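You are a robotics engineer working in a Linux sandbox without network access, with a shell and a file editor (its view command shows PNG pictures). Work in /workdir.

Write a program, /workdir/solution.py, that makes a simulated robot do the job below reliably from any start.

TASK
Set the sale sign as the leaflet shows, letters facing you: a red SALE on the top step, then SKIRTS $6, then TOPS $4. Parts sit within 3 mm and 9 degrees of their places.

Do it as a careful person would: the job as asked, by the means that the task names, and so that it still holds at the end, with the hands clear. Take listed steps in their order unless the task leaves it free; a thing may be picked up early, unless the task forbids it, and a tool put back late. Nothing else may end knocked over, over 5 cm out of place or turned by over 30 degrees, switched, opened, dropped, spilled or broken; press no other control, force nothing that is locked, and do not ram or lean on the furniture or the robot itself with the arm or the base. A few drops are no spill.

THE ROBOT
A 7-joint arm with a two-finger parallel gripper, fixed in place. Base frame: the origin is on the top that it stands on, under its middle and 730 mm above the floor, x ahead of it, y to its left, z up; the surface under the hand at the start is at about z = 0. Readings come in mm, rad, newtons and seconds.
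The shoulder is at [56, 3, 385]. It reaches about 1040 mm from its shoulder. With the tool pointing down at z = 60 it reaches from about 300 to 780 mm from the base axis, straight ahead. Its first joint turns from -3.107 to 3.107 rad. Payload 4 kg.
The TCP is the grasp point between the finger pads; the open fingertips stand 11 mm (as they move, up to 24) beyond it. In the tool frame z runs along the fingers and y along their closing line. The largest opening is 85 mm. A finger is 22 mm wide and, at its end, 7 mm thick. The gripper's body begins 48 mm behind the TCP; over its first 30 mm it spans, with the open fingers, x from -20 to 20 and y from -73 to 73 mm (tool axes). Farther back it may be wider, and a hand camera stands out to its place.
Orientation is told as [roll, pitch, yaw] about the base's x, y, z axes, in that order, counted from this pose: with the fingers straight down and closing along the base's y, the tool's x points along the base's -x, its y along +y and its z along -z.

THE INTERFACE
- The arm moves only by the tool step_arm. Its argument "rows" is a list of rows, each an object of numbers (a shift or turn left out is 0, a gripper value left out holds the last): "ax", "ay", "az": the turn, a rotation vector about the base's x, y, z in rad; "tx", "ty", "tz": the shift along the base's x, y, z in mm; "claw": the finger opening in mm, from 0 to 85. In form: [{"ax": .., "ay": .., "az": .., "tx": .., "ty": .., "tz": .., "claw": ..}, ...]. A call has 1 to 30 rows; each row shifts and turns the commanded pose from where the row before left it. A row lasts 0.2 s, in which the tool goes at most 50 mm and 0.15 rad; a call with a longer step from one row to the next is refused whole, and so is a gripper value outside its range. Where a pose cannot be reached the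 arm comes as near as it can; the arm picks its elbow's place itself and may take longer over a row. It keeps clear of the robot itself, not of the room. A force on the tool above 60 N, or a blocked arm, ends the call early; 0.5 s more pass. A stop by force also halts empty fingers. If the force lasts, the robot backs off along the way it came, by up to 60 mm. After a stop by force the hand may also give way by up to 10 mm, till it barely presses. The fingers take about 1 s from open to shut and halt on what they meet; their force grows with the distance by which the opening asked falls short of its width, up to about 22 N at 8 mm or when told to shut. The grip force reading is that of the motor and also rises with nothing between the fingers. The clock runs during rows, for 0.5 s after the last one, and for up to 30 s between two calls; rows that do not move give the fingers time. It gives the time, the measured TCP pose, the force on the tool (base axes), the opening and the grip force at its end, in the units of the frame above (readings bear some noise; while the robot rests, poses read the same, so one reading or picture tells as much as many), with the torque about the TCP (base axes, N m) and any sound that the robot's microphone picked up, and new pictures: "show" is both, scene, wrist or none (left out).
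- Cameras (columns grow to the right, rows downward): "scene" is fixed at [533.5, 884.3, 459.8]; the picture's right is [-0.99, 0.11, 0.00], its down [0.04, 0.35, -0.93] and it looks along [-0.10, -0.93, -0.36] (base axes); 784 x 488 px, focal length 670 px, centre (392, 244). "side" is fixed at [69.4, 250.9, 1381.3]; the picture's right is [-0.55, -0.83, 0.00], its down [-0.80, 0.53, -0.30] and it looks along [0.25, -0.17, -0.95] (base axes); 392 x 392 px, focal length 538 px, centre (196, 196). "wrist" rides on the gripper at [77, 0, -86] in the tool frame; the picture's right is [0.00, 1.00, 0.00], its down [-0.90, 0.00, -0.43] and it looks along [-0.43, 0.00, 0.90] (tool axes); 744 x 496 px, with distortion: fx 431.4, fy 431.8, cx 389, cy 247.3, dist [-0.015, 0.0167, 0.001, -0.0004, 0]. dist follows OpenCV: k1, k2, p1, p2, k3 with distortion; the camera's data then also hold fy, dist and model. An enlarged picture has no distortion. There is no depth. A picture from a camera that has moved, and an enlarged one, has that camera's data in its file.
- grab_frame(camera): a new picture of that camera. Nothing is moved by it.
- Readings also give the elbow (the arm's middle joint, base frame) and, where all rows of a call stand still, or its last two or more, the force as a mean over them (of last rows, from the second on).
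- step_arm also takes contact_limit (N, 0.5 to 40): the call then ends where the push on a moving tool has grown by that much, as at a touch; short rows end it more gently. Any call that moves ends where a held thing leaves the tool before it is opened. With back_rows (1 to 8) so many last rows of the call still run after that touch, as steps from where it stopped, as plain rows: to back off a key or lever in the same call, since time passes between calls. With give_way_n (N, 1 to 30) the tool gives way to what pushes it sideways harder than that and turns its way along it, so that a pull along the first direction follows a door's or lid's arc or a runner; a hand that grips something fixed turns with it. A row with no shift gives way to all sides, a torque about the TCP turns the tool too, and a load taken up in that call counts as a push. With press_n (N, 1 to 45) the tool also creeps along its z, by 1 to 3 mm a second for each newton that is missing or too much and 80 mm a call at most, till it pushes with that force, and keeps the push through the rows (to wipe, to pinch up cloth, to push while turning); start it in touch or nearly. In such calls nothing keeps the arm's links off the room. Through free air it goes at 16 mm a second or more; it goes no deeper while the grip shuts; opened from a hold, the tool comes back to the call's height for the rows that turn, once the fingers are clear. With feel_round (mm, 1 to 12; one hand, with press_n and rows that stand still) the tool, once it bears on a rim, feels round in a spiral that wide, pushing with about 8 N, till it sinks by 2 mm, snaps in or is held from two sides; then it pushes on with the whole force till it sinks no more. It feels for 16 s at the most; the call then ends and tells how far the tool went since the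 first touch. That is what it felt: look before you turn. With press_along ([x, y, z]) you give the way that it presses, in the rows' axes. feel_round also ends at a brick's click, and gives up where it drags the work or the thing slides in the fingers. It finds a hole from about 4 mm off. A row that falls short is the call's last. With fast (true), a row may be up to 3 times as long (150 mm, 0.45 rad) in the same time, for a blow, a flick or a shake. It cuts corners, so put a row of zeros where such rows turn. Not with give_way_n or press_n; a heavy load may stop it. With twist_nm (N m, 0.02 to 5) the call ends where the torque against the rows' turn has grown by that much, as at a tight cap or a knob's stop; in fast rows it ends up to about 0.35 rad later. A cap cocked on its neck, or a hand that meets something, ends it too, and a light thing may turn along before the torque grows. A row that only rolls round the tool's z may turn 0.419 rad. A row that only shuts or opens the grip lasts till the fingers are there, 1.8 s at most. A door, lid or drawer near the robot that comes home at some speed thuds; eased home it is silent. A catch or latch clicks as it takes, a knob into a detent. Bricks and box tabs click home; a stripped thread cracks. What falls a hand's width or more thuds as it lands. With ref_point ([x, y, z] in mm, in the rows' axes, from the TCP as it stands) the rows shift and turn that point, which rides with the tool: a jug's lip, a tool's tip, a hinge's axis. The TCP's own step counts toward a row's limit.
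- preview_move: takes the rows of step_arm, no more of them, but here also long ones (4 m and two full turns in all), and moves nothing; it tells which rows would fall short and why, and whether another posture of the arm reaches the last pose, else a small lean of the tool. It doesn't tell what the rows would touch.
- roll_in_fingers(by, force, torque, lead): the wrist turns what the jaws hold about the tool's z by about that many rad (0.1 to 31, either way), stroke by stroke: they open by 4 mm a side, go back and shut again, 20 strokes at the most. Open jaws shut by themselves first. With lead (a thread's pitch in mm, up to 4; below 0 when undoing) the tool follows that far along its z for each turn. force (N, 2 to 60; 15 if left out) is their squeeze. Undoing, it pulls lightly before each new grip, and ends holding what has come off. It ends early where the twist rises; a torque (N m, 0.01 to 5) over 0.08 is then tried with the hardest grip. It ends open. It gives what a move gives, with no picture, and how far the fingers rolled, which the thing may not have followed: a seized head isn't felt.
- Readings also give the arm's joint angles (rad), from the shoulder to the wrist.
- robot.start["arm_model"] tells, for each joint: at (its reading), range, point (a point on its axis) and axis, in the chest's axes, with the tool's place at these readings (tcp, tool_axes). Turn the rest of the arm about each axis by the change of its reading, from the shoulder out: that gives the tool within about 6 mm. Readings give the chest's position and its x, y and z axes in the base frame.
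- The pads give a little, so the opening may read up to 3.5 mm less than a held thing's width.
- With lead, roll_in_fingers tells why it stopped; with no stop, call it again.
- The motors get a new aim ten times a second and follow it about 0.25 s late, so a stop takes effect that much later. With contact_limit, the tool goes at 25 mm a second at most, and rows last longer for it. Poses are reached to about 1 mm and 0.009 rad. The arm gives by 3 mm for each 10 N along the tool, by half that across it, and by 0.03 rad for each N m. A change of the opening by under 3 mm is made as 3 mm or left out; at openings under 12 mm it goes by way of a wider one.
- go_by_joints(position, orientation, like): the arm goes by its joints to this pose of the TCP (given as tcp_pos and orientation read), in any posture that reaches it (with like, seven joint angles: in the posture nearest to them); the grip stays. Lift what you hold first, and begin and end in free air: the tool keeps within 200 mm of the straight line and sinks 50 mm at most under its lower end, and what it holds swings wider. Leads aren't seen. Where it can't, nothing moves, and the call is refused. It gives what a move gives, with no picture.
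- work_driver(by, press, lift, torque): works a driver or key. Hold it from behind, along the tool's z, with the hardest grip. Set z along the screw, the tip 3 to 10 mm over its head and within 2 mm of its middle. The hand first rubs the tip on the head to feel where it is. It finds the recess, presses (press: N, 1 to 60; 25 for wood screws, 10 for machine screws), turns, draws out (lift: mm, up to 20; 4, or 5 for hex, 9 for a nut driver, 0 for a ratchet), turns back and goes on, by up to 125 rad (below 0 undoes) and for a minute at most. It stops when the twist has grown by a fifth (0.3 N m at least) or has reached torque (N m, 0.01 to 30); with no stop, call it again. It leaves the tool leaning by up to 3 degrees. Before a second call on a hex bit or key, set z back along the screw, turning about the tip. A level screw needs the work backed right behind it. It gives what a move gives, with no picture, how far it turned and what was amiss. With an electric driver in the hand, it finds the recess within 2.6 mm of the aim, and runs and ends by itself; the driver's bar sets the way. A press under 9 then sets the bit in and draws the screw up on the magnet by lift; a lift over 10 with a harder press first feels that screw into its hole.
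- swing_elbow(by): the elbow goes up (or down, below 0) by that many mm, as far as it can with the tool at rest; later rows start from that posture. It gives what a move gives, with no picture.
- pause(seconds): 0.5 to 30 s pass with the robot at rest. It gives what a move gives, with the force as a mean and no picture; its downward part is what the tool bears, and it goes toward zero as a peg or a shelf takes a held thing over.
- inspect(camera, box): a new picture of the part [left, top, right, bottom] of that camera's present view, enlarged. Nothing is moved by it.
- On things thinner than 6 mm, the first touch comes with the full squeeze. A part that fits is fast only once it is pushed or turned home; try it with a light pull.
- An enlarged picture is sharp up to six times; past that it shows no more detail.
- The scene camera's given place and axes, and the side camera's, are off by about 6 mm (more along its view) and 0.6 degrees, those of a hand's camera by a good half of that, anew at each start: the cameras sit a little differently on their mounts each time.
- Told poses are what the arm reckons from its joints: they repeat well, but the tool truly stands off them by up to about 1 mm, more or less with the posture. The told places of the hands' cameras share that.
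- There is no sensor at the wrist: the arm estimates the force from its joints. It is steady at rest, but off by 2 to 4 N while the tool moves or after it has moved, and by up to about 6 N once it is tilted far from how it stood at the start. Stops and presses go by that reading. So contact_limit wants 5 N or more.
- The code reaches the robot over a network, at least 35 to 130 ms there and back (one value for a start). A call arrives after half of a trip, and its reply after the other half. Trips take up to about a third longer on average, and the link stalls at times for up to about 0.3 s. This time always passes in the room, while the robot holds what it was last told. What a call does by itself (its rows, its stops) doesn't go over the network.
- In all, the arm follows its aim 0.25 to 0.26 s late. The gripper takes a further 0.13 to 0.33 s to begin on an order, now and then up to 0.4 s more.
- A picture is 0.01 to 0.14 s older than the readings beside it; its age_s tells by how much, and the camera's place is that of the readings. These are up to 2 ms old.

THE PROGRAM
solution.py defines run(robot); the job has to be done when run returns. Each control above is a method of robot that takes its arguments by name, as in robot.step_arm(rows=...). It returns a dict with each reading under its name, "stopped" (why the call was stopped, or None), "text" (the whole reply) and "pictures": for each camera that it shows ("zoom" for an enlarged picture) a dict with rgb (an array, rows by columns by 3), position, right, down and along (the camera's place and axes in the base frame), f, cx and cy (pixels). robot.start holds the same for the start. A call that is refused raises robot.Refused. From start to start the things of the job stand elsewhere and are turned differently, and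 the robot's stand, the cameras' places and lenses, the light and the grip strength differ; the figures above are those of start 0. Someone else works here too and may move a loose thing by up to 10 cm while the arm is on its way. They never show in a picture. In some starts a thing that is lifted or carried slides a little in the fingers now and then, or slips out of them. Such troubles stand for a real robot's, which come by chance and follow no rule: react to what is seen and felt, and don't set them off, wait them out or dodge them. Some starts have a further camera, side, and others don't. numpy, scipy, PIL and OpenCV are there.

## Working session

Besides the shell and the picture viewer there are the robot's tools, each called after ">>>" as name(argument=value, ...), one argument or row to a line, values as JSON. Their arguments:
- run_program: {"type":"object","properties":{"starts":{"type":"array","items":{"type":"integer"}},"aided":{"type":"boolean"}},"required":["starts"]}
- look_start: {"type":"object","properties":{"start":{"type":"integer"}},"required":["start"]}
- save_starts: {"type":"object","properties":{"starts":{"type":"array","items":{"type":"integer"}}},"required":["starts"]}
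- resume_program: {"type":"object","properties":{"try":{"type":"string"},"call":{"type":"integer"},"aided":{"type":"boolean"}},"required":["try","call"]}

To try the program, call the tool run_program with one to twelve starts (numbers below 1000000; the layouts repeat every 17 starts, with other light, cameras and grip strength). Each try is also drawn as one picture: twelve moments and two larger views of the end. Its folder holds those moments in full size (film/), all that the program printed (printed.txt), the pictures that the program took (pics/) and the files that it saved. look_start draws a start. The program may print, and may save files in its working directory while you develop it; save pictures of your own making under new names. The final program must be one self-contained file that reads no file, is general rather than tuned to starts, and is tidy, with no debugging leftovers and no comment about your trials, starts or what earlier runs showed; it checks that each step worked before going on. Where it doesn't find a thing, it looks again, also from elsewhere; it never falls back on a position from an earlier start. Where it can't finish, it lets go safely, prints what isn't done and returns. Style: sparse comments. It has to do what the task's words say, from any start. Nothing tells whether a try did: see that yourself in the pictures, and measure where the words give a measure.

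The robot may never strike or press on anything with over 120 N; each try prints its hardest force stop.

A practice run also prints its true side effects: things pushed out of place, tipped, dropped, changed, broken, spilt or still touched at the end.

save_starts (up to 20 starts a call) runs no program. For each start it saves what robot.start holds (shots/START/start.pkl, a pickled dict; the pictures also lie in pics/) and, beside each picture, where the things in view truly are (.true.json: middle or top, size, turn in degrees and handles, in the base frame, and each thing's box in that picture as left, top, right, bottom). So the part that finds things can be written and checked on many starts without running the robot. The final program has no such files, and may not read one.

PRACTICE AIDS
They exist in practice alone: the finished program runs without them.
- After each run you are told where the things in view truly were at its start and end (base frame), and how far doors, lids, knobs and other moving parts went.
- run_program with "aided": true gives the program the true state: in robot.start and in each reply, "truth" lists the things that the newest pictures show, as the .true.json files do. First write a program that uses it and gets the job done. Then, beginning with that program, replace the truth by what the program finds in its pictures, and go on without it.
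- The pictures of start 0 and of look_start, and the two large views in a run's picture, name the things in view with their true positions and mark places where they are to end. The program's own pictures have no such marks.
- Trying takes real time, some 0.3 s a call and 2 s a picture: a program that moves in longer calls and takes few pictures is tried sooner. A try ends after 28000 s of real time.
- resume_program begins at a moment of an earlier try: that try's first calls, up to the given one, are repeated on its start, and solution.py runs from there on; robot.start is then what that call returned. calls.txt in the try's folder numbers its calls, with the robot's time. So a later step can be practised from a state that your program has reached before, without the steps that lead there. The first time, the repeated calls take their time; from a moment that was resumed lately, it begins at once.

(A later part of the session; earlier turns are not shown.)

```bash
cd /workdir && sed -n 1,500p solution.py
```

```text
"""Sets the sale sign: reads the tiles in the racks and stands them in the slots of the stepped block."""
import itertools
from collections import Counter
from contextlib import suppress
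from dataclasses import dataclass

import cv2
import numpy as np
from scipy.spatial.transform import Rotation

# The sign, top step first: (colour, glyph, step, mm to the right of the block's middle).
SIGN = ([("red", g, 0, 37 * k - 55.5) for k, g in enumerate("SALE")]
        + [("white", g, 1, 37 * k - 146) for k, g in enumerate("SKIRTS")]
        + [("yellow", "$", 1, 109), ("yellow", "6", 1, 146)]
        + [("white", g, 2, 37 * k - 146) for k, g in enumerate("TOPS")]
        + [("yellow", "$", 2, 109), ("yellow", "4", 2, 146)])
STEPS = ("top", "middle", "lowest")

# Sizes in mm. In the frame of a tile or a holder x runs to the reader's right, y away from the reader.
TILE = np.array([32.0, 8.0, 44.0])
SLOT = np.array([33.5, 9.5, 11.0])
UP = np.array([0.0, 0.0, 1.0])
DOWNWARD = np.diag([-1.0, 1.0, -1.0])


class Trouble(Exception):
    """Something that ends the job."""


class Setback(Trouble):
    """Something that another go may mend."""


class Blocked(Setback):
    pass


class Slipped(Setback):
    pass


def rot(vector):
    return Rotation.from_rotvec(np.asarray(vector, float)).as_matrix()


def rotvec(matrix):
    return Rotation.from_matrix(matrix).as_rotvec()


def spin(axis, angle):
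    """Rotation about a unit axis, for one angle or an array of them."""
    x, y, z = axis
    k = np.array([[0, -z, y], [z, 0, -x], [-y, x, 0]], float)
    a = np.asarray(angle, float)[..., None, None]
    return np.eye(3) + np.sin(a) * k + (1 - np.cos(a)) * (k @ k)


def rx(angle):
    return spin((1, 0, 0), angle)


def ry(angle):
    return spin((0, 1, 0), angle)


def rz(angle):
    return spin((0, 0, 1), angle)


def unit(v):
    return v / np.maximum(np.linalg.norm(v, axis=-1, keepdims=True), 1e-9)


def wrap(angle):
    return (angle + np.pi) % (2 * np.pi) - np.pi


def pose(p=(0, 0, 0), R=None):
    p = np.asarray(p, float)
    R = np.eye(3) if R is None else R
    T = np.zeros(np.broadcast_shapes(p.shape[:-1], R.shape[:-2]) + (4, 4))
    T[..., :3, :3], T[..., :3, 3], T[..., 3, 3] = R, p, 1
    return T


def inv(T):
    return np.linalg.inv(T)


def apply(T, points):
    return np.asarray(points, float) @ np.swapaxes(T[..., :3, :3], -1, -2) + (
        T[..., None, :3, 3] if T.ndim > 2 else T[:3, 3])


def shifted(T, shift):
    return pose(shift) @ T


def nudged(T, step):
    """T shifted by step[:3] and turned by step[3:], both in its own axes."""
    return T @ pose(step[:3], rot(step[3:]))


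def bearing(v):
    return np.arctan2(v[1], v[0])


def heading(T):
    return bearing(T[:3, 0])


def box_distance(points, low, high):
    d = np.maximum(np.asarray(low, float) - points, points - np.asarray(high, float))
    return np.linalg.norm(np.maximum(d, 0), axis=-1) + np.minimum(d.max(-1), 0)


# Balls that cover the hand: x, y, z in the tool frame and radius.
HAND = np.array([[0, 0, -250, 42], [0, 0, -200, 42], [0, 0, -150, 42], [0, 0, -100, 42], [55, 25, -165, 30],
                 [55, -25, -165, 30], [82, 0, -97, 20], [-52, 0, -100, 28], [0, 48, -62, 18], [0, -48, -62, 18],
                 [0, 22, -28, 20], [0, -22, -28, 20], [0, 0, 8, 22]], float)
MAST = np.array([-59.0, 160.0])
LEAFLET = 135.0
FAR = 5000.0


class Arm:
    """Kinematics, and postures and paths that keep clear of the shelf, the walls and the robot's stand."""

    def __init__(self, start):
        model = start["arm_model"]
        chest = pose(start["chest position"], np.array(start["chest axes"], float).T)
        self.zero = np.array(model["at"])
        self.limits = np.array(model["range"])
        self.points = apply(chest, model["point"])
        self.axes = unit(np.array(model["axis"]) @ chest[:3, :3].T)
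        self.tool = chest @ pose(model["tcp"], Rotation.from_matrix(np.array(model["tool_axes"]).T).as_matrix())
        self.shoulder = np.array([*self.points[0, :2], self.points[1, 2]])
        self.upper = np.linalg.norm(self.points[3] - self.points[1])
        self.fore = np.linalg.norm(self.points[5] - self.points[3])
        self.hand = np.linalg.norm(self.tool[:3, 3] - self.points[5])
        self.bench, self.leaflet = None, LEAFLET

    def forward(self, q):
        q = np.atleast_2d(q)
        T = pose(np.zeros((len(q), 3)))
        points, axes = [], []
        for k in range(7):
            points.append(T[:, :3, :3] @ self.points[k] + T[:, :3, 3])
            axes.append(T[:, :3, :3] @ self.axes[k])
            R = spin(self.axes[k], q[:, k] - self.zero[k])
            T = T @ pose(self.points[k] - R @ self.points[k], R)
        return T @ self.tool, np.stack(points, 1), np.stack(axes, 1)

    def follow(self, q, T, rounds=4):
        """The joints nearest to q that give the poses T, and whether they do."""
        q = np.array(np.atleast_2d(q))
        for k in range(rounds + 1):
            now, points, axes = self.forward(q)
            miss = np.hstack([(T[..., :3, 3] - now[:, :3, 3]) / 300,
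                              rotvec(T[..., :3, :3] @ now[:, :3, :3].transpose(0, 2, 1))])
            if k < rounds:
                J = np.concatenate([np.cross(axes, now[:, None, :3, 3] - points) / 300, axes], 2)
                step = J @ np.linalg.solve(J.transpose(0, 2, 1) @ J + 1e-5 * np.eye(6), miss[..., None])
                q += np.clip(step[..., 0], -0.3, 0.3)
        inside = np.all((q > self.limits[:, 0] + 0.02) & (q < self.limits[:, 1] - 0.02), 1)
        return q, inside & (q[:, 3] > 0.25) & (np.abs(miss).max(1) < 2e-3)

    def inverse(self, T, elbow_height):
        """Joints with the elbow swung to the left, down to the given height."""
        wrist = T[:, :3, 3] - self.hand * T[:, :3, 2] - self.shoulder
        d = np.linalg.norm(wrist, axis=1, keepdims=True)
        n = wrist / d
        a = np.clip((self.upper ** 2 - self.fore ** 2 + d * d) / (2 * d), 0, self.upper - 1)
        radius = np.sqrt(self.upper ** 2 - a * a)
        left = unit(np.cross(UP, n))
        up = np.cross(n, left)
        c = np.clip((elbow_height[:, None] - self.shoulder[2] - a * n[:, 2:]) / (radius * up[:, 2:] + 1e-9), -1, 1)
        elbow = a * n + radius * (c * up + np.sqrt(1 - c * c) * left)

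        def polar(v):
            return np.arctan2(v[:, 1], v[:, 0]), np.arctan2(np.hypot(v[:, 0], v[:, 1]), v[:, 2])

        q1, q2 = polar(elbow)
        R = rz(q1) @ ry(q2)
        q3, q4 = polar(np.einsum("nji,nj->ni", R, wrist - elbow))
        R = R @ rz(q3) @ ry(q4)
        q5, q6 = polar(np.einsum("nji,nj->ni", R, T[:, :3, 2]))
        R = R @ rz(q5) @ ry(q6)
        q7, _ = polar(np.einsum("nji,nj->ni", R, -T[:, :3, 0]))
        return self.follow(np.stack([q1, q2, -q3, q4, -q5, q6, -q7], 1), T)

    def on_bench(self, points):
        """Points in the bench's frame. Until that is known, its back may be anywhere ahead or to the right."""
        if self.bench is not None:
            return apply(inv(self.bench), points)
        out = ((points - self.shoulder) @ rz(np.linspace(-0.9, 0.1, 5))[:, :, 0].T).max(-1)
        return np.stack([0 * out, out - 240, points[..., 2]], -1)

    def room(self, q, floor=None):
        """Least gap between the arm and what is around it; below floor the bench counts as filled."""
        T, points, axes = self.forward(q)
        t = np.linspace(0, 1, 7)[None, 1:, None]
        upper = points[:, 1:2] + t * (points[:, 3:4] - points[:, 1:2])
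        fore = points[:, 3:4] + t * (points[:, 5:6] - points[:, 3:4])
        elbow = points[:, 3:4] + np.array([[-20], [20]]) * axes[:, 3:4]
        balls = np.concatenate([upper, elbow, fore, apply(T, HAND[:, :3])], 1)
        radii = np.r_[50, 50, 50, 50, 52, 52, 52, 52, 52, 46, 46, 44, 44, 52, HAND[:, 3]]
        mast = np.linalg.norm(balls[..., :2] - MAST, axis=-1) - 35
        column = np.hypot(np.linalg.norm(balls[..., :2] - self.shoulder[:2], axis=-1),
                          np.maximum(balls[..., 2] - self.shoulder[2], 0)) - 55
        column[:, :6] = FAR
        along, rest = unit(points[:, 3:4] - points[:, 1:2]), balls - points[:, 1:2]
        itself = np.linalg.norm(rest - along * np.clip((rest * along).sum(2, keepdims=True), 0, self.upper), axis=2) - 62
        itself[:, :14] = FAR
        gaps = [mast, column, itself, box_distance(balls, (-90, -115, 0), (120, 215, 106)) + 12, balls[..., 2] + 25,
                box_distance(balls, (-90, 110, 760), (15, 210, 860))]
        if floor is not None:
            gaps.append(balls[..., 2] - floor + 15)
        b = self.on_bench(balls)
        leaflet = np.maximum((self.leaflet + 0.6 * b[..., 2] - b[..., 1]) / 1.17,
                             box_distance(b, (-230, 0, 0), (260, FAR, 265)))
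        gaps += [box_distance(b, (-FAR, -65, 605), (FAR, FAR, FAR)), 360 - b[..., 1], 690 - b[..., 0], leaflet + 10]
        return (np.min(gaps, 0) - radii).min(1)

    def postures(self, routes):
        """For each route, a row of poses, the roomiest joints to begin it with and the least room along it."""
        extra = np.array([0, -45, -100, 45, 100, 180, 240])
        many = np.repeat(routes, len(extra), 0)
        first, ok = self.inverse(many[:, 0], np.minimum(430 + 0.55 * many[:, 0, 2, 3], 525) + np.tile(extra, len(routes)))
        ok &= (np.abs(first[:, 5]) < 1.86) & (np.abs(first[:, 0]) < bearing(MAST - self.shoulder[:2]))
        q, room = first.copy(), np.where(ok, self.room(first), -FAR)
        for k in range(1, many.shape[1]):
            live = room > -20
            if live.any():
                q[live], ok = self.follow(q[live], many[live, k])
                room[live] = np.minimum(room[live], np.where(ok, self.room(q[live]), -FAR))
        room = room.reshape(len(routes), -1)
        best = np.argmax(np.minimum(room, 25) - np.abs(extra) / 50, 1)
        rows = np.arange(len(routes))
        return first.reshape(len(routes), -1, 7)[rows, best], room[rows, best]

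    def path(self, a, b, floor, seed=0):
        """Joint waypoints from a to b. The shoulder changes sides with the upper arm upright, clear of the shelf."""
        if a[1] * b[1] > 0:
            return self.leg(a, b, floor, seed)

        def hubs(way):
            sides = [way if q[1] > 0 else np.clip(way + 2.9 * np.sign(q[0]), -2.9, 2.9) for q in (a, b)]
            return np.array([[q1, 0, q1 - way, 2.35, 0, np.pi - 2.35, b[6]] for q1 in sides])

        left = np.pi / 2 if self.bench is None else heading(self.bench) + np.pi
        ways = wrap(left - np.radians(np.arange(0, 45, 3)))
        first, second = max(map(hubs, ways), key=lambda h: min(self.room(h).min(), 25) - abs(h[0, 0] - h[0, 2] - ways[4]))
        return self.leg(a, first, floor, seed) + [second] + self.leg(second, b, floor, seed)

    def leg(self, a, b, floor, seed):
        """Bends the straight way through a few waypoints until it has room, by the cross-entropy method."""
        ends = np.array([a, b])
        at_ends = self.room(ends, floor)
        rng = np.random.default_rng(seed)

        def lack(ways, count):
            t = np.linspace(0, 1, count)[:, None]
            line = (ways[:, :-1, None] * (1 - t) + ways[:, 1:, None] * t).reshape(-1, 7)
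            need = np.minimum(22, (at_ends - 2 + np.maximum(25, -at_ends) * np.abs(line[:, None] - ends).max(2)).min(1))
            return np.maximum(need - self.room(line, floor), 0).reshape(len(ways), -1)

        def complete(vias):
            q = vias.reshape(-1, 7).copy()
            down = -(rz(q[:, 0]) @ ry(q[:, 1]) @ rz(-q[:, 2]) @ ry(q[:, 3]))[:, 2]
            q[:, 4], q[:, 5] = -np.arctan2(down[:, 1], down[:, 0]), np.arccos(down[:, 2])
            q = np.clip(q, self.limits[:, 0] + 0.08, self.limits[:, 1] - 0.08).reshape(vias.shape)
            return np.concatenate([np.tile(a, (len(q), 1, 1)), q, np.tile(b, (len(q), 1, 1))], 1)

        best = ends, lack(ends[None], 60).max() + (100 if seed else 0)
        for count, spread in ((1, 0.15), (2, 0.4), (2, 0.9), (3, 0.6), (3, 1.0), (3, 1.0)):
            if best[1] < 3:
                break
            mean = np.linspace(a, b, count + 2)[1:-1]
            width = spread * np.tile([1, 0.6, 1, 0.6, 0, 0, 0], (count, 1))
            for _ in range(6 * count + 2):
                vias = rng.normal(mean, width, (60 * count, count, 7))
                ways = complete(vias)
                short = lack(ways, 12)
                length = np.linalg.norm(np.diff(ways, axis=1)[..., :6], axis=2).sum(1)
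                order = np.argsort(short.max(1) + 2 * short.mean(1) + 3 * length)[:8 * count]
                mean, width = vias[order].mean(0), 0.4 * width + 0.7 * vias[order].std(0)
                worst = lack(ways[order[:1]], 40).max()
                if worst < best[1]:
                    best = ways[order[0]], worst
                if best[1] < 1:
                    break
        if best[1] > 10:
            raise Blocked("no clear way for the arm")
        return list(best[0][1:])


def camera_pose(picture):
    axes = np.array([picture[k] for k in ("right", "down", "along")], float).T
    return pose(picture["position"], Rotation.from_matrix(axes).as_matrix())


class View:
    """A picture with its camera; hand holds the boxes of the gripper that hide a part of it."""

    def __init__(self, picture, offset=(0, 0, 0), hand=()):
        self.pose = shifted(camera_pose(picture), offset)
        self.eye = self.pose[:3, 3]
        self.focal = np.array([picture["f"], picture.get("fy") or picture["f"]])
        self.centre = np.array([picture["cx"], picture["cy"]])
        self.rgb = np.asarray(picture["rgb"], np.float32)
        if picture.get("dist") is not None:
            lens = np.vstack([np.c_[np.diag(self.focal), self.centre], UP])
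            self.rgb = cv2.undistort(self.rgb, lens, np.array(picture["dist"], float))
        self.size = np.array(self.rgb.shape[1::-1])
        self.hand = list(hand)
        log = np.log(cv2.GaussianBlur(self.rgb, (0, 0), 0.8) + 4)
        self.tone = np.dstack([log[..., 1], log[..., 0] - log[..., 1], log[..., 1] - log[..., 2]])
        some = self.tone[::4, ::4].reshape(-1, 3)
        some = some[(some[:, 0] > np.median(some[:, 0])) & (some[:, 0] < np.log(250))]
        self.tone -= np.median(some[np.argsort(np.abs(some[:, 1:] - 0.05).sum(1))[:len(some) // 3 + 1]], 0)

    def pixels(self, points):
        p = (points - self.eye) @ self.pose[:3, :3]
        return p[..., :2] / np.maximum(p[..., 2:], 1) * self.focal + self.centre

    def frames(self, uv, margin=4):
        return np.all((uv > margin) & (uv < self.size - 1 - margin), -1)

    def sees(self, points, boxes=()):
        """Whether points are in the picture and behind none of the boxes, each given as (pose, low, high)."""
        clear = self.frames(self.pixels(points))
        for T, low, high in self.hand + list(boxes):
            start, end = apply(inv(T), self.eye), apply(inv(T), points + 0.6 * unit(self.eye - points))
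            t = (np.array([low, high]) - start) / (end - start + 1e-9)[..., None, :]
            clear &= t.min(-2).max(-1) > np.minimum(t.max(-2).min(-1), 1)
        return clear

    def sample(self, image, uv):
        flat = np.clip(uv, -9, 9999).reshape(len(uv), -1, 2).astype(np.float32)
        return cv2.remap(image, flat, None, cv2.INTER_LINEAR, borderMode=cv2.BORDER_REPLICATE).reshape(
            uv.shape[:-1] + image.shape[2:])


def line(a, b, piece, signed=False):
    """Pieces of an edge as rows of (middle, half length, signed). A signed edge is brighter on its left."""
    a, b = np.array(a, float), np.array(b, float)
    n = max(1, int(round(np.linalg.norm(b - a) / piece)))
    return np.c_[a + (np.arange(n)[:, None] + 0.5) / n * (b - a), np.tile([*(b - a) * 0.3 / n, signed], (n, 1))]


def rim(low, high, z, pieces, signed=False):
    corners = [(low[0], low[1], z), (low[0], high[1], z), (high[0], high[1], z), (high[0], low[1], z)]
    return np.vstack([line(corners[k - 1], corners[k], pieces[k % 2], signed) for k in range(4)])


def carried(T, edges):
    return np.c_[apply(T, edges[:, :3]), edges[:, 3:6] @ T[:3, :3].T, edges[:, 6]]


def across(view, edges):
    """The ends of edge pieces in the picture, and their normals there."""
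    a, b = view.pixels(edges[:, :3] - edges[:, 3:6]), view.pixels(edges[:, :3] + edges[:, 3:6])
    return a, b, unit((b - a)[:, ::-1] * (1, -1))


def contrast(slope, signed):
    return np.where(signed > 0, slope.mean(-1), np.linalg.norm(slope, axis=-1) / 1.5)


def trace(view, edges, reach):
    """The best step in the picture within reach px of each edge piece: place, normal and strength."""
    a, b, normal = across(view, edges)
    offsets = np.arange(-reach - 1, reach + 1.1, 0.5)
    along = a[:, None] + np.linspace(0, 1, 5)[:, None] * (b - a)[:, None]
    profile = view.sample(view.rgb, along[:, :, None] + offsets[:, None] * normal[:, None, None]).mean(1)
    slope = contrast(profile[:, 2:] - profile[:, :-2], edges[:, 6:]) / (profile.mean((1, 2))[:, None] + 15)
    peak = (slope[:, 1:-1] >= slope[:, :-2]) & (slope[:, 1:-1] >= slope[:, 2:])
    worth = peak * slope[:, 1:-1] * (1 - 0.6 * (offsets[2:-2] / reach) ** 2)
    rows, k = np.arange(len(edges)), worth.argmax(1)
    left, top, right = (slope[rows, k + j] for j in range(3))
    shift = offsets[k + 2] + np.clip(0.25 * (right - left) / np.maximum(2 * top - left - right, 1e-6), -0.25, 0.25)
    return (a + b) / 2 + shift[:, None] * normal, normal, peak[rows, k] * top


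def fit(view, edges, T, spread, reaches=(6, 3, 2)):
    """Moves T, by about spread at most, till the edges lie on the picture's; tells which of them do."""
    if len(edges) < 3:
        return T, np.zeros(len(edges), bool)
    step, prior = np.zeros(6), np.diag(np.asarray(spread, float) ** -2)
    probes = np.diag([0.1] * 3 + [0.001] * 3)
    for reach in reaches:
        found, normal, strength = trace(view, carried(nudged(T, step), edges), reach)

        def miss(x):
            return ((view.pixels(apply(nudged(T, x), edges[:, :3])) - found) * normal).sum(1)

        for scale in (0.8, 0.4, 0.25):
            r = miss(step)
            J = np.array([(miss(step + d) - r) / d.sum() for d in probes])
            weight = np.clip(strength / 0.05, 0, 1) ** 2 / (1 + (r / (scale * reach)) ** 2) ** 2
            step = step - np.linalg.solve(J * weight @ J.T + prior, J * weight @ r + prior @ step)
    return nudged(T, step), (np.abs(miss(step)) < 1) & (strength > 0.02)


def comb(view, edges, poses, blur):
    """For each of many like poses, how well the edges meet steps in the blurred picture."""
    image = cv2.GaussianBlur(np.log(view.rgb + 15), (0, 0), blur)
    slopes = np.dstack(np.gradient(image, axis=(1, 0))) * blur
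    normal = across(view, carried(poses[len(poses) // 2], edges))[2].astype(np.float32)
    uv = view.pixels(apply(poses, edges[:, :3]))
    u, v = np.moveaxis(np.clip(uv + 0.5, 0, view.size - 1).astype(int), -1, 0)
    slope = slopes[v, u]
    slope = slope[..., :3] * normal[:, :1] + slope[..., 3:] * normal[:, 1:]
    return (np.tanh(contrast(slope, edges[:, 6]) / 0.06) * view.frames(uv)).mean(1)


def grid(*axes):
    return np.stack(np.meshgrid(*axes, indexing="ij"), -1).reshape(-1, len(axes))


def span(reach, step):
    return np.arange(-(reach // step), reach // step + 1) * step


def finger_tip(opening):
    return np.sqrt(57 ** 2 - (opening / 2 - 6) ** 2) - 33


def hand_boxes(tool, opening):
    y, z = opening / 2, finger_tip(opening)
    return [(tool, (-13, y - 1, z - 42), (13, y + 20, z + 2)), (tool, (-13, -y - 20, z - 42), (13, 1 - y, z + 2)),
            (tool, (-20, -80, -70), (20, 80, z - 37))]


def camera_offset(view, tool, opening):
    """How far the hand camera truly is from its told place, in tool axes, found from the finger pads."""
    edges, tip = [], finger_tip(opening) - 2.9
    for side in (-1, 1):
        face, inner, outer = side * (opening / 2 + np.array([0, 1.3, 6.35]))
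        edges += [line(*[(11, inner, tip), (11, inner, tip - 35)][::side], 5, True),
                  line(*[(11, outer, tip - 35), (11, outer, tip - 12)][::side], 5, True),
                  line((11, inner, tip), (11, outer, tip), 1.7), line((11, inner, tip - 35), (11, outer, tip - 35), 1.7),
                  line((-11, face, tip - 4), (-11, face, tip - 28), 6)]
    edges = np.vstack(edges)
    poses = tool @ pose(grid(*[span(7, 0.5)] * 3))
    marks = comb(view, edges, poses, 1.5)
    T, good = fit(view, edges, poses[marks.argmax()], [2] * 3 + [0.003] * 3, (3, 2, 2))
    return -apply(inv(tool), apply(T, (0, 0, 10))) + (0, 0, 10), good.mean()


# The tiles' typeface: 18 rows of 16 cells, each 1.4 mm square, centred 29.3 mm above the foot.
GLYPHS = {
    "$": "0000018007e01ff01d301d001d000f8007f001f801b819381db81ff80ff0018001000000",
    "3": "000007e00ff01e781c380038003800f003e001f000780038003c3c3c1e781ff807e00000",
    "4": "000000f001f001f003f0077006700e700c70187038703dfc3ffc3ffc0070007000700000",
    "5": "00001ff81ff01c001c001c001dc01ff01ff80838003c003c003c3c381ff81ff007e00000",
    "6": "000003e00ff00c301c00180018003ff03ff83c383c381c3c1c381c381f780ff007e00000",
    "A": "000003c007e007e007e00ff00e700e701e781c381ffc3ffc3ffc381e781e700e700e0000",
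    "C": "000003f00ff81e3c380e7800700070007000700070007000780e3c0e1f3c0ff807e00000",
    "E": "00007ffc7ffe7ffc7800780078007c007ffc7ffc7fe878007800780078007ffe7ffe0000",
    "I": "0000038003800380038003c003c003c003c003c003c003c003c003c003c003c003c00000",
    "K": "000060187038707070e071c073807f807f807bc071e070e070f07078703c701e000e0000",
    "L": "180038003c003c003c003c003c003c003c003c003c00380038003c003e003ffc3ffc0060",
    "N": "0000380c780c7c0c7e0c7e0c770c730c738c71cc71cc70ec70fe707e707e703e201c0000",
    "O": "000000000ff01ff8381c780e700e700e700e700e700e700e381e3c3c1ff80ff000000000",
    "P": "00003ff03ff8783c781e780e781e781e783c7ff87ff07800780078007800780078000000",
    "R": "00003fc07ff8783c701c700e700e701c7e387ff07bf0707070787038701c701e300c0000",
    "S": "00000ff01ff8383c381c38003c003f801ff003fc003c001e101e781e3c3c3ffc0ff00000",
    "T": "00007ffe7ffe03c003c003c003c003c003c003c003c003c003c003c003c003c003c00000",
}


def stencil(code):
    cells = np.unpackbits(np.frombuffer(bytes.fromhex(code), np.uint8)).reshape(18, 16).astype(np.float32)
    return cv2.GaussianBlur(np.pad(np.kron(cells, np.ones((2, 2), np.float32)), ((0, 0), (2, 2))), (0, 0), 1.1)


STENCILS = {glyph: stencil(code) for glyph, code in GLYPHS.items()}


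def colour_of(view, points):
    _, red, yellow = np.median(view.sample(view.tone, view.pixels(points)[None])[0], 0)
    return "red" if red > 0.55 else "yellow" if yellow > 0.42 else "white"


def read_face(view, T, tile=None):
    """The tile whose foot is at T as (colour, glyph), and how well its face matches that, or the given tile."""
    colour = tile[0] if tile else colour_of(view, apply(T, grid(span(10, 2), span(2, 1), [TILE[2]])))
    face = grid(29.3 - span(14.7, 0.7), span(14.7, 0.7), [-TILE[1] / 2])[:, [1, 2, 0]]
    side = int(len(face) ** 0.5)
    ink = np.log(view.sample(view.rgb, view.pixels(apply(T, face)).reshape(side, side, 2))[..., 1] + 60)
    ink = cv2.morphologyEx(ink if colour == "red" else -ink, cv2.MORPH_TOPHAT, np.ones((11, 15)))
    mark, glyph = max((cv2.matchTemplate(ink, STENCILS[g], cv2.TM_CCOEFF_NORMED).max(), g)
                      for g in (tile[1] if tile else STENCILS))
    return (colour, glyph), mark


TILE_BOX = (-TILE[0] / 2, -TILE[1] / 2, 0), (TILE[0] / 2, TILE[1] / 2, TILE[2])
UNREAD = ("unread", "tile")
```

```bash
cd /workdir && sed -n 501,980p solution.py
```

```text
def ramp(x, low, high):
    return np.clip((x - low) / (high - low), 0, 1)


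def level(T):
    return pose((*T[:2, 3], 0), rz(heading(T)))


class Holder:
    """The block or a rack: decks as (low corner, high corner), slots by the middle of their mouth."""

    def __init__(self, name, decks, slots, tile=None):
        self.name, self.decks, self.slots = name, np.array(decks, float), np.array(slots, float)
        self.tiles = [tile] * len(slots)
        self.low, self.high = self.decks[:, 0].min(0), self.decks[:, 1].max(0)
        self.pose = None

    def seat(self, k):
        """The pose of a tile's foot in slot k, in the holder's frame."""
        return pose(self.slots[k] - UP * SLOT[2])

    def corners(self):
        return apply(self.pose, grid(*zip(self.low, self.high)))

    def boxes(self, T):
        filled = [(T @ self.seat(k), *TILE_BOX) for k, tile in enumerate(self.tiles) if tile]
        return [(T, low, high) for low, high in self.decks] + filled

    def slot_edges(self, k, filled):
        mouth = self.slots[k]
        size, z = (TILE, mouth[2] + TILE[2] - SLOT[2]) if filled else (SLOT, mouth[2])
        return rim(mouth - size / 2, mouth + size / 2, z, (8, 4), not filled)

    def edges(self, view, T):
        """The edges that show with the holder at T."""
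        edges = np.vstack([rim(low, high, high[2], (16, 10)) for low, high in self.decks]
                          + [self.slot_edges(k, tile) for k, tile in enumerate(self.tiles)])
        return edges[view.sees(apply(T, edges[:, :3]), self.boxes(T))]

    def shows(self, view, T, k, filled):
        """The share of the edges of a tile's top, or of an empty slot, that the picture has at slot k."""
        edges = carried(T, self.slot_edges(k, filled))
        edges = edges[view.frames(view.pixels(edges[:, :3])) & view.sees(edges[:, :3] + 2 * unit(view.eye - edges[:, :3]))]
        if len(edges) < 4:
            return 0.0
        play = 1 + 1.2 * view.focal[0] / np.linalg.norm(edges[0, :3] - view.eye)
        return np.mean(trace(view, edges, play)[2] > 0.035)

    def wood(self, view):
        light, red, yellow = np.moveaxis(view.tone, -1, 0)
        pale = ramp((yellow - red) / 0.09 + (light + 0.7) / 0.4, -0.8, 0.8)
        wood = ramp(red, 0.06, 0.15) * ramp(2 * red - yellow, -0.1, 0.05)
        return wood * np.where(red > 0.55, self.name != "block", 1 - pale if self.name == "block" else pale)

    def patches(self, view, centre, reach, count):
        """Places and turns at which the holder's outline best covers wood of its colour."""
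        wood, xs = self.wood(view).astype(np.float32), span(reach + 200, 5)
        maps = []
        for z in (0, 0.7 * self.high[2], self.high[2]):
            points = (grid(xs, xs, [z]) + (*centre[:2], 0)).reshape(len(xs), len(xs), 3)
            maps.append(view.sample(wood, view.pixels(points)) * view.sees(points))
        cell, yaws = grid(span(215, 5), span(215, 5), [1]), np.radians(np.arange(0, 180, 4))
        marks = []
        for yaw in yaws:
            gap = box_distance(cell @ rz(yaw), (*self.low[:2], -FAR), (*self.high[:2], FAR)).reshape(87, 87)
            inner, ring = (gap < 0) * np.where(gap > -25, 1, 0.4), (gap > 4) & (gap < 24)
            marks.append(cv2.filter2D(maps[1], -1, inner / inner.sum())
                         - cv2.filter2D(np.minimum(maps[0], maps[2]), -1, 0.5 * ring / ring.sum()))
        turn, mark, found = np.argmax(marks, 0), np.max(marks, 0), []
        x, y = np.meshgrid(xs, xs, indexing="ij")
        mark[np.hypot(x, y) > reach] = -1
        for _ in range(count):
            at = np.unravel_index(mark.argmax(), mark.shape)
            found.append((mark[at], pose((centre[0] + x[at], centre[1] + y[at], 0), rz(yaws[turn[at]]))))
            mark[np.hypot(x - x[at], y - y[at]) < 150] = -1
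        return found

    def settle(self, view, T, reach, turn):
        """Fits the holder's edges near T; gives the pose and the share of them met, along or across it."""
        edges = self.edges(view, T)
        if len(edges) < 12:
            return T, 0.0
        if reach:
            step = max(1.0, reach / 8)
            x, y, yaw = grid(span(reach, step), span(reach, step), span(turn, step / self.high[0])).T
            poses = T @ pose(np.c_[x, y, 0 * x], rz(yaw))
            blur = max(1.0, 0.5 * step * view.focal[0] / np.linalg.norm(T[:3, 3] - view.eye))
            T = poses[comb(view, edges[::1 + len(edges) // 250], poses, blur).argmax()]
        spread = (20, 20, 1.5 if view.hand else 12, 0.006, 0.006, 0.1) if reach else (1.5, 1.5, 1, 0.003, 0.003, 0.005)
        for reaches in ((6, 4), (3, 2)):
            edges = self.edges(view, T)
            T, good = fit(view, edges, T, spread, reaches)
        crease = (np.cross(UP, edges[:, 3:6]) * (apply(inv(T), view.eye) - edges[:, :3])).sum(1) > 0
        due, lengthwise = good | ~crease | (edges[:, 6] > 0), edges[:, 3] != 0
        return T, min((good[part].sum() + 1) / (due[part].sum() + 2) for part in (lengthwise, ~lengthwise))

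    def search(self, view, centre, reach, known):
        """The best fit within reach of a place; turned much as before if the turn is known, else any way."""
        fits = [(self.pose, 0.0)]
        turns = np.arange(0, 2 * np.pi, np.pi if self.name == "block" else np.pi / 2)
        for mark, T in self.patches(view, centre, reach, 2):
            off = np.abs(wrap(heading(T) + turns - heading(self.pose)))
            if mark > 0.15:
                fits += [self.settle(view, T @ pose(R=rz(turn)), 16, 0.1) for turn in turns[np.argsort(off)[:2 - known]]]
        return max(fits, key=lambda f: f[1])


def sign_block():
    decks = [((-175, 25 - 50 * k, 0), (175, 75 - 50 * k, 56 - 20 * k)) for k in range(3)]
    return Holder("block", decks, [(x, 50 - 50 * k, 56 - 20 * k) for _, _, k, x in SIGN])


def tile_rack(name):
    slots = [(43 * (column - 1.5), 58 * row, 16) for row in (-1, 0, 1) for column in range(4)]
    return Holder(name, [((-90, -87, 0), (90, 87, 16))], slots, UNREAD)


MOUNT = pose((77, 0, -86.3), np.array([(0, 1, 0), (-0.90283, 0, -0.43), (-0.43, 0, 0.90283)]).T)
CARRY = 165.0
FLOOR = 115.0


class Hand:
    """Moves the tool and takes its pictures. aim is the commanded pose, tool the measured one."""

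    def __init__(self, robot):
        self.robot, self.arm = robot, Arm(robot.start)
        self.offset, self.holding = np.zeros(3), False
        self.note(robot.start)
        self.aim = self.tool

    def note(self, reply):
        self.reply, self.q, self.opening = reply, np.array(reply["joint angles"]), reply["grip_width"]
        self.tool = pose(reply["tcp_pos"], Rotation.from_euler("xyz", reply["orientation"]).as_matrix() @ DOWNWARD)
        self.picture = (reply.get("pictures") or {}).get("wrist")
        if reply["stopped"]:
            self.aim = self.tool
        if self.holding and (self.opening < 4 or "left the tool" in str(reply["stopped"])):
            self.holding = False
            raise Slipped("the tile slipped out")
        return not reply["stopped"]

    def look(self):
        if self.picture is None:
            self.picture = self.robot.grab_frame(camera="wrist")["pictures"]["wrist"]
        self.tool = camera_pose(self.picture) @ inv(MOUNT)
        return View(self.picture, self.tool[:3, :3] @ self.offset, hand_boxes(self.tool, self.opening))

    def rows(self, route, step=40.0):
        rows = []
        for A, B in zip([self.aim, *route], route):
            move = np.r_[B[:3, 3] - A[:3, 3], rotvec(B[:3, :3] @ A[:3, :3].T)]
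            n = int(max(np.linalg.norm(move[:3]) / step, np.linalg.norm(move[3:]) / 0.12)) + 1
            rows += [dict(zip(("tx", "ty", "tz", "ax", "ay", "az"), (move / n).tolist())) for _ in range(n)]
        return rows

    def glide(self, *route, step=40.0, claw=None, **options):
        """Straight through the poses; false if stopped."""
        rows = self.rows(route, step)
        if claw is not None:
            rows[0]["claw"] = claw
        self.aim = route[-1]
        return all(self.note(self.robot.step_arm(rows=rows[k:k + 30], **options)) for k in range(0, len(rows), 30))

    def grip(self, claw):
        self.holding = False
        self.note(self.robot.step_arm(rows=[{"claw": claw}]))

    def clasp(self, width):
        """Shuts the fingers on something of that width, or opens them again."""
        before = self.opening
        self.grip(0)
        if not -4 < self.opening - width < 3:
            self.grip(before)
            raise Setback("the fingers missed the tile")
        self.holding = True

    def go_over(self, tool):
        """Goes to the gate above a pose, in a posture from which the arm gets down to it; gives the gate."""
        gate, q, room = (x[0] for x in approaches(self.arm, tool[None]))
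        if room > 0 and self.travel(q):
            preview = self.robot.preview_move(rows=self.rows([shifted(tool, UP * LIFT), tool], 20))
            if "every row is in reach" in preview["text"].lower():
                return gate
        raise Blocked("the place is out of reach")

    def travel(self, goal):
        """Goes to the given joint angles along a planned path; false if there is none."""
        for seed in range(3):
            try:
                return all(self.swing(q) for q in self.arm.path(self.q, goal, FLOOR, seed))
            except (self.robot.Refused, Blocked):
                pass
        return False

    def swing(self, goal):
        """Straight in joint space, in parts so short that the robot finds no cause for a way of its own."""
        start = self.q
        for parts in range(int(np.abs(goal - start).max() / 1.6) + 1, 12):
            line = np.linspace(start, goal, 8 * parts + 1)
            z = self.arm.forward(line)[0][:, 2, 3]
            if np.all(np.minimum(z[:-1:8], z[8::8]) - z[:-1].reshape(parts, 8).min(1) < 25):
                break
        for q in line[8::8]:
            T = self.arm.forward(q)[0][0]
            turn = Rotation.from_matrix(T[:3, :3] @ DOWNWARD).as_euler("xyz")
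            reply = self.robot.go_by_joints(position=T[:3, 3].tolist(), orientation=turn.tolist(), like=q.tolist())
            self.aim = T
            if not self.note(reply):
                return False
        return True

    def vantage(self, points, seed, front=None):
        """Goes where the camera has all the points in view and, with front, looks at upright faces turned that way."""
        rng, n = np.random.default_rng(seed), 20000
        R = rot(rng.normal(0, 0.25, (n, 3)) * (1, 1, 0)) @ rz(rng.uniform(-np.pi, np.pi, n)) @ DOWNWARD
        ray = np.c_[rng.uniform(-0.5, 0.5, n), rng.uniform(-0.35, -0.1, n), np.ones(n)] * rng.uniform(180, 420, (n, 1))
        T = pose(points.mean(0) - (R @ apply(MOUNT, ray)[..., None])[..., 0], R)
        eye = T @ MOUNT
        seen = apply(inv(eye), points)
        x, y = seen[..., 0] / seen[..., 2], seen[..., 1] / seen[..., 2]
        cost = ray[:, 2] / 100 + 3 * (1 + R[:, 2, 2]) + 30 * np.maximum.reduce([np.abs(x) - 0.78, -0.53 - y, y - 0.08, 0 * x]).max(1)
        if front is not None:
            back = unit(eye[:, None, :3, 3] - points)
            slant = np.arctan2(back @ front, back[..., 2])
            cost += 20 * np.maximum.reduce([0.4 - back @ front, slant - 0.85, 0 * slant]).max(1)
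        cost += FAR * (T[:, 2, 3] < CARRY) + rng.uniform(0, min(seed, 2), n)
        some = np.argsort(cost)[:400]
        q, room = self.arm.postures(T[some, None])
        cost = cost[some] + 0.3 * np.abs(q - self.q).max(1) + FAR * (room < 25)
        for k in np.argsort(cost)[:5]:
            if cost[k] < FAR and self.travel(q[k]):
                return self.look()
        return None


def grasp(lean, side):
    """The tool in the frame of a tile's foot: leaning in the tile's plane, the camera on its right (side 1) or left."""
    R = ry(np.radians(lean)) @ rz(np.pi * (side > 0)) @ DOWNWARD
    return pose(UP * (TILE[2] - 11) - 12 * R[:, 2], R)


STYLES = np.array([(lean, side) for side in (1, -1) for lean in range(-44, 45, 4) if lean * side < 33])
GRASPS = np.array([grasp(*style) for style in STYLES])
LIFT = 55.0
AJAR = 24.0


def choose(*rooms):
    """Given the room that each grasp has at some slots, the cost and the number of the best grasp for all of them."""
    (lean, side), room = STYLES.T, np.min(rooms, 0)
    cost = 0.3 * np.abs(lean) + 4 * (lean * side < 0) + (side < 0) - np.minimum(room, 18) + FAR * (room < 6)
    return cost.min(), int(cost.argmin())


def approaches(arm, tools):
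    """For each tool pose at a slot: the gate above it, the joints there and the room on the way down."""
    outward = tools[:, :3, 3] - arm.hand * tools[:, :3, 2] - arm.shoulder
    outward = unit(outward * (1, 1, 0))
    routes = []
    for k in (0, 35, 70):
        gate = shifted(tools, k * outward + UP * np.maximum(CARRY - tools[:, 2:3, 3], LIFT + 20))
        lift = shifted(tools, UP * LIFT)
        routes.append(np.stack([gate, (gate + lift) / 2, lift, (lift + tools) / 2, tools], 1))
    routes = np.stack(routes, 1)
    q, room = arm.postures(routes.reshape(-1, 5, 4, 4))
    room = room.reshape(-1, 3)
    rows, best = np.arange(len(tools)), np.argmax(np.minimum(room, 20) - [0, 2, 4], 1)
    return routes[rows, best, 0], q.reshape(-1, 3, 7)[rows, best], room[rows, best]


def held_edges(view, T):
    """The edges of a tile at T that show when it is seen edge on."""
    x, y, z = TILE / (2, 2, 1) * (np.sign(apply(inv(T), view.eye)[0]), 1, 1)
    edges = [line((u, -y, w), (u, y, w), 1.6)[1:-1] for u, w in ((x, 1), (x, z), (-x, z))]
    for v in (-y, y):
        edges += [line((x, v, 0), (x, v, z), 5), line((x, v, z), (-x, v, z), 5)]
    return np.vstack(edges)


def tile_marks():
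    """Points on a centred tile's edges and faces, with the outward normals of the two faces that each lies on."""
    marks = []
    for a, b, c in ((0, 1, 2), (1, 2, 0), (2, 0, 1)):
        A, B, C = np.eye(3)[[a, b, c]]
        count = int(TILE[a] / 10) + 1
        for t, u, v in grid((np.arange(count) + 0.5) / count - 0.5, (-1, 1), (-1, 1)):
            marks.append([TILE * (t * A + u * B / 2 + v * C / 2), u * B, v * C])
        for t, u, v in grid((-1, 1), *[span(TILE[k] / 3, TILE[k] / 3) if k != 1 else [0] for k in (b, c)]):
            marks.append([t * TILE * A / 2 + u * B + v * C, t * A, t * A])
    return np.array(marks, np.float32).transpose(1, 0, 2)


POINTS, FIRST, SECOND = tile_marks()
ALONG = np.cross(FIRST, SECOND)
ON_EDGE = ALONG.any(1)
SIDES = rot(np.pi / 2 * np.array([(0, 0, 0), (0, 1, 0), (1, 0, 0), (0, -1, 0), (-1, 0, 0), (0, 2, 0)]))
FOOT = pose(-UP * TILE[2] / 2)
PLAY = 10.0


def render(view, boxes):
    """For each pixel, the depth of the nearest box or of the bench, and a number for the face there."""
    w, h = view.size
    rays = np.c_[(grid(range(h), range(w))[:, ::-1] - view.centre) / view.focal, np.ones(w * h)]
    rays = (rays @ view.pose[:3, :3].T).reshape(h, w, 3)
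    depth, face = view.eye[2] / np.maximum(-rays[..., 2], 0.1), np.zeros((h, w), np.float32)
    for n, (T, low, high) in enumerate(boxes):
        uv = view.pixels(apply(T, grid(*zip(low, high))))
        (left, top), (right, bottom) = np.clip([uv.min(0), uv.max(0) + 2], 0, view.size).astype(int)
        part = np.s_[top:bottom, left:right]
        t = (np.array([low, high]) - apply(inv(T), view.eye)) / (rays[part] @ T[:3, :3] + 1e-9)[..., None, :]
        near = t.min(-2)
        hit = (near.max(-1) > 0) & (near.max(-1) < np.minimum(t.max(-2).min(-1), depth[part]))
        depth[part][hit], face[part][hit] = near.max(-1)[hit], 3 * n + 3 + near.argmax(-1)[hit]
    return depth, face


class Clues:
    """What a picture shows beyond the holders and their tiles: other edges, and a tile's colour."""

    def __init__(self, view, holders, colour):
        self.view, self.boxes, mouths = view, [], []
        for holder in holders:
            T, share = holder.settle(view, holder.pose, 0, 0)
            T = T if share > 0.4 else holder.pose
            self.boxes += holder.boxes(T)
            mouths += [(T @ pose(slot), SLOT * (-0.5, -0.5, 0), SLOT * (0.5, 0.5, 0.01)) for slot in holder.slots]
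        depth, face = render(view, mouths + self.boxes + view.hand)
        self.depth = cv2.erode(depth.astype(np.float32), np.ones((3, 3))) + 4
        self.depth[[0, -1]] = self.depth[:, [0, -1]] = 0
        known = cv2.morphologyEx(face, cv2.MORPH_GRADIENT, np.ones((5, 5))) > 0
        image = cv2.GaussianBlur(np.log(view.rgb + 15), (0, 0), 0.8) * 1000
        dx, dy = np.gradient(image, axis=(1, 0))
        edge = cv2.Canny(dx.astype(np.int16), dy.astype(np.int16), 15, 35, L2gradient=True) > 0
        angle = np.arctan2((2 * dx * dy).sum(2), (dx * dx - dy * dy).sum(2)) + np.pi
        maps = [edge & ~known & (np.abs(wrap(angle - k * np.pi / 6)) < 0.5) for k in range(12)]
        light, red, yellow = np.moveaxis(view.tone, -1, 0)
        maps.append({"red": red > 0.55, "yellow": (yellow - red > 0.33) & (yellow > 0.42),
                     "white": (red < 0.11) & (yellow < 0.2) & (light > -0.6)}[colour])
        self.gaps = np.array([cv2.distanceTransform(np.uint8(~m), cv2.DIST_L2, 3) for m in maps])
        self.known, self.white = known, colour == "white"

    def worth(self, poses, play):
        """The evidence for a tile centred at each of the poses, give or take play mm."""
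        view = self.view
        local = (inv(view.pose) @ poses).astype(np.float32)
        R, centre = local[:, :3, :3], local[:, :3, 3]
        x, y, z = np.moveaxis(R @ POINTS.T + centre[..., None], 1, 0)
        dx, dy, dz = np.moveaxis(R @ ALONG.T, 1, 0)
        z = np.maximum(z, 20)
        x, y = x / z, y / z
        u = np.clip(x * view.focal[0] + view.centre[0] + 0.5, 0, view.size[0] - 1).astype(int)
        v = np.clip(y * view.focal[1] + view.centre[1] + 0.5, 0, view.size[1] - 1).astype(int)
        dx, dy = dx - x * dz, dy - y * dz
        layer = np.where(ON_EDGE, np.rint(np.arctan2(dy, dx) * 12 / np.pi).astype(int) % 12, 12)
        met = 1 / (1 + (self.gaps[layer, v, u] / (0.7 + play * view.focal[0] / z)) ** 2)
        back = -unit(np.einsum("nji,nj->ni", R, centre))
        first, second = back @ FIRST.T, back @ SECOND.T
        weight = ramp(np.maximum(first, second), 0.03, 0.3) * (z < self.depth[v, u])
        outline = np.minimum(first, second) < 0.05
        edges = np.hypot(dx, dy) * np.where(outline, met - 0.4, 0.5 * met - 0.12) * np.where(self.known[v, u], 0.3, 1)
        upward = ramp(poses[:, 2, :3] @ FIRST.T, 0.5, 0.9) if self.white else 0.7
        return (weight * np.where(ON_EDGE, edges, upward * (met - 0.85))).sum(1)


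class Ground:
    """The height of the holders and their tiles over the bench, in cells of 1 mm."""

    def __init__(self, holders):
        heights = np.zeros((2000, 2000), np.uint8)
        for holder in holders:
            hollows = [(holder.pose @ holder.seat(k), SLOT * (-0.5, -0.5, 0), SLOT * (0.5, 0.5, 0))
                       for k, tile in enumerate(holder.tiles) if not tile]
            for T, low, high in holder.boxes(holder.pose) + hollows:
                top = apply(T, grid(*zip(low, high))[[1, 3, 7, 5]])
                cv2.fillConvexPoly(heights, np.int32(16 * (top[:, 1::-1] + 1000)), top[0, 2], shift=4)
        self.maps = {grow: cv2.dilate(heights, cv2.getStructuringElement(cv2.MORPH_ELLIPSE, (2 * grow + 1,) * 2))
                     for grow in (1, 4, 12)}
        self.maps[-2] = cv2.erode(heights, np.ones((5, 5)))

    def gaps(self, points, grow):
        cell = np.clip(points[..., :2] + 1000.5, 0, 1999).astype(int)
        return points[..., 2] - self.maps[grow][cell[..., 0], cell[..., 1]]


def evidence(clues, poses, play=0.7):
    """What several pictures agree on counts for more than what one of them shows."""
    marks = np.array([clue.worth(poses, play) for clue in clues])
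    return (marks - 0.5 * np.maximum(marks - 3, 0)).sum(0)


def find_stray(clues, ground, bench, centre, reach):
    """Poses of a loose tile's middle that explain the pictures, some way apart and the best first."""
    rng = np.random.default_rng(len(clues))

    def worth(poses, play):
        gaps = ground.gaps(apply(poses, POINTS), -2)
        _, y, z = apply(inv(bench), poses[:, :3, 3]).T
        fault = 0.5 * np.clip(-gaps - 2, 0, 4).sum(1) + np.maximum(gaps.min(1) - 4, 0)
        return evidence(clues, poses, play) - fault - np.maximum(y - LEAFLET - 0.3 * z, 0) ** 2 / 500

    def scatter(seeds, spread, n=5000):
        tilt = rng.normal(0, 0.5, (n, 3)) * (rng.random((n, 1)) < 0.5)
        poses = pose(rng.choice(seeds[:, :3, 3], n) + rng.uniform(-spread, spread, (n, 3)),
                     rz(rng.uniform(0, np.pi, n)) @ rot(tilt) @ rng.choice(SIDES[:3], n))
        poses[:, 2, 3] -= ground.gaps(apply(poses, POINTS), -2).min(1)
        return poses, worth(poses, 3.5)

    def best(poses, marks, count, cell):
        poses = poses[np.argsort(-marks)]
        kinds = np.c_[poses[:, :2, 3], 30 * np.abs(poses[:, :3, 1])] // cell
        return poses[np.sort(np.unique(kinds, axis=0, return_index=True)[1])[:count]]

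    poses = pose(centre[None])
    for spread, count, cell in ((reach, 60, 20), (15, 60, 20), (8, 1500, 3)):
        poses = best(*map(np.concatenate, zip(*[scatter(poses, spread) for _ in range(12)])), count, cell)
    for play, rounds, count in ((3, 15, 500), (2, 30, 150), (1.2, 60, 40), (0.7, 120, 40)):
        marks = worth(poses, play)
        for _ in range(rounds):
            step = rng.normal(0, play, (len(poses), 6)) * rng.integers(0, 2, (len(poses), 6)) * rng.uniform(0.3, 1.5)
            moved = poses @ pose(step[:, :3], rot(step[:, 3:] / 15))
            new = worth(moved, play)
            poses[new > marks], marks = moved[new > marks], np.maximum(new, marks)
        poses = best(poses, marks, count, 3)
    near = np.linalg.norm(poses[:, None, :3, 3] - poses[:, :3, 3], axis=2) < 25
    return poses[~np.tril(near, -1).any(1)]


def at_rest(T, ground):
    """A tile's pose, set level on its support if it is nearly so."""
    up = T[:3, np.abs(T[2, :3]).argmax()]
    turn = np.cross(up * np.sign(up[2]), UP)
    level = pose(T[:3, 3], rot(turn) @ T[:3, :3])
    gap = ground.gaps(apply(level, POINTS), -2).min()
    return shifted(level, -gap * UP) if np.linalg.norm(turn) < 0.09 and abs(gap) < 4 else T


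def right_way(T, stray, clues):
    """Of the four poses that a plain box has at T, the one that fits the glyph, and whether that is sure."""
    readings = []
    for flip in ((1, 1, 1), (-1, 1, -1), (1, -1, -1), (-1, -1, 1)):
        turned = T @ pose(R=np.diag(flip))
        face = apply(turned, grid(span(10, 5), [-TILE[1] / 2 - 1], span(10, 5) + 7))
        marks = [read_face(clue.view, turned @ FOOT, stray.tile)[1] for clue in clues
                 if unit(face[0] - clue.view.eye) @ turned[:3, 1] > 0.3 and clue.view.sees(face, clue.boxes).mean() > 0.7]
        as_left = stray.pose is not None and np.trace(turned[:3, :3].T @ stray.pose[:3, :3]) > 2.5
        readings.append((max(marks, default=0.6) + 0.01 * turned[2, 2] + as_left * (0.15 if stray.read else 0.03), turned))
    mark, T = max(readings, key=lambda reading: reading[0])
    return T, mark > 0.7


def finger_points(opening):
    points = np.vstack([grid(span(11, 5.5), (0, 7), np.linspace(-37, 0, 7)),
                        grid(span(8, 8), [13.5], np.linspace(-43, -6.5, 7)),
                        grid(span(14, 7), span(16, 8) + 16, (-55, -42)),
                        grid(span(20, 10), span(20, 10) + 22, (-75, -60))]) + (0, opening / 2, finger_tip(opening))
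    return np.vstack([points, points * (1, -1, 1)])


BODY = (HAND[2:10, None, :3] + HAND[2:10, None, 3:] * unit(grid(*[(-1, 0, 1)] * 3))).reshape(-1, 3)


def way_up(tools):
    """The steepest direction that lies between the fingers."""
    across = tools[..., :3, 1]
    return unit(UP - across[..., 2:] * across)


def tightness(ground, tools, width):
    """0 where the fingers have ample room to come down and shut on that width, 1 where scant, FAR where none."""
    fingers = np.vstack([finger_points(width), finger_points(width + PLAY)])
    points = apply(tools, fingers)
    points = np.concatenate([points + rise * way_up(tools)[:, None] for rise in (0, 15, 30)], 1)
    clear = (ground.gaps(points, 1).min(1) > 1.2) & (ground.gaps(apply(tools, BODY), 12).min(1) > 5)
    return np.where(clear & (tools[:, 2, 2] < -0.68), ground.gaps(points, 4).min(1) < 1.2, FAR)
```

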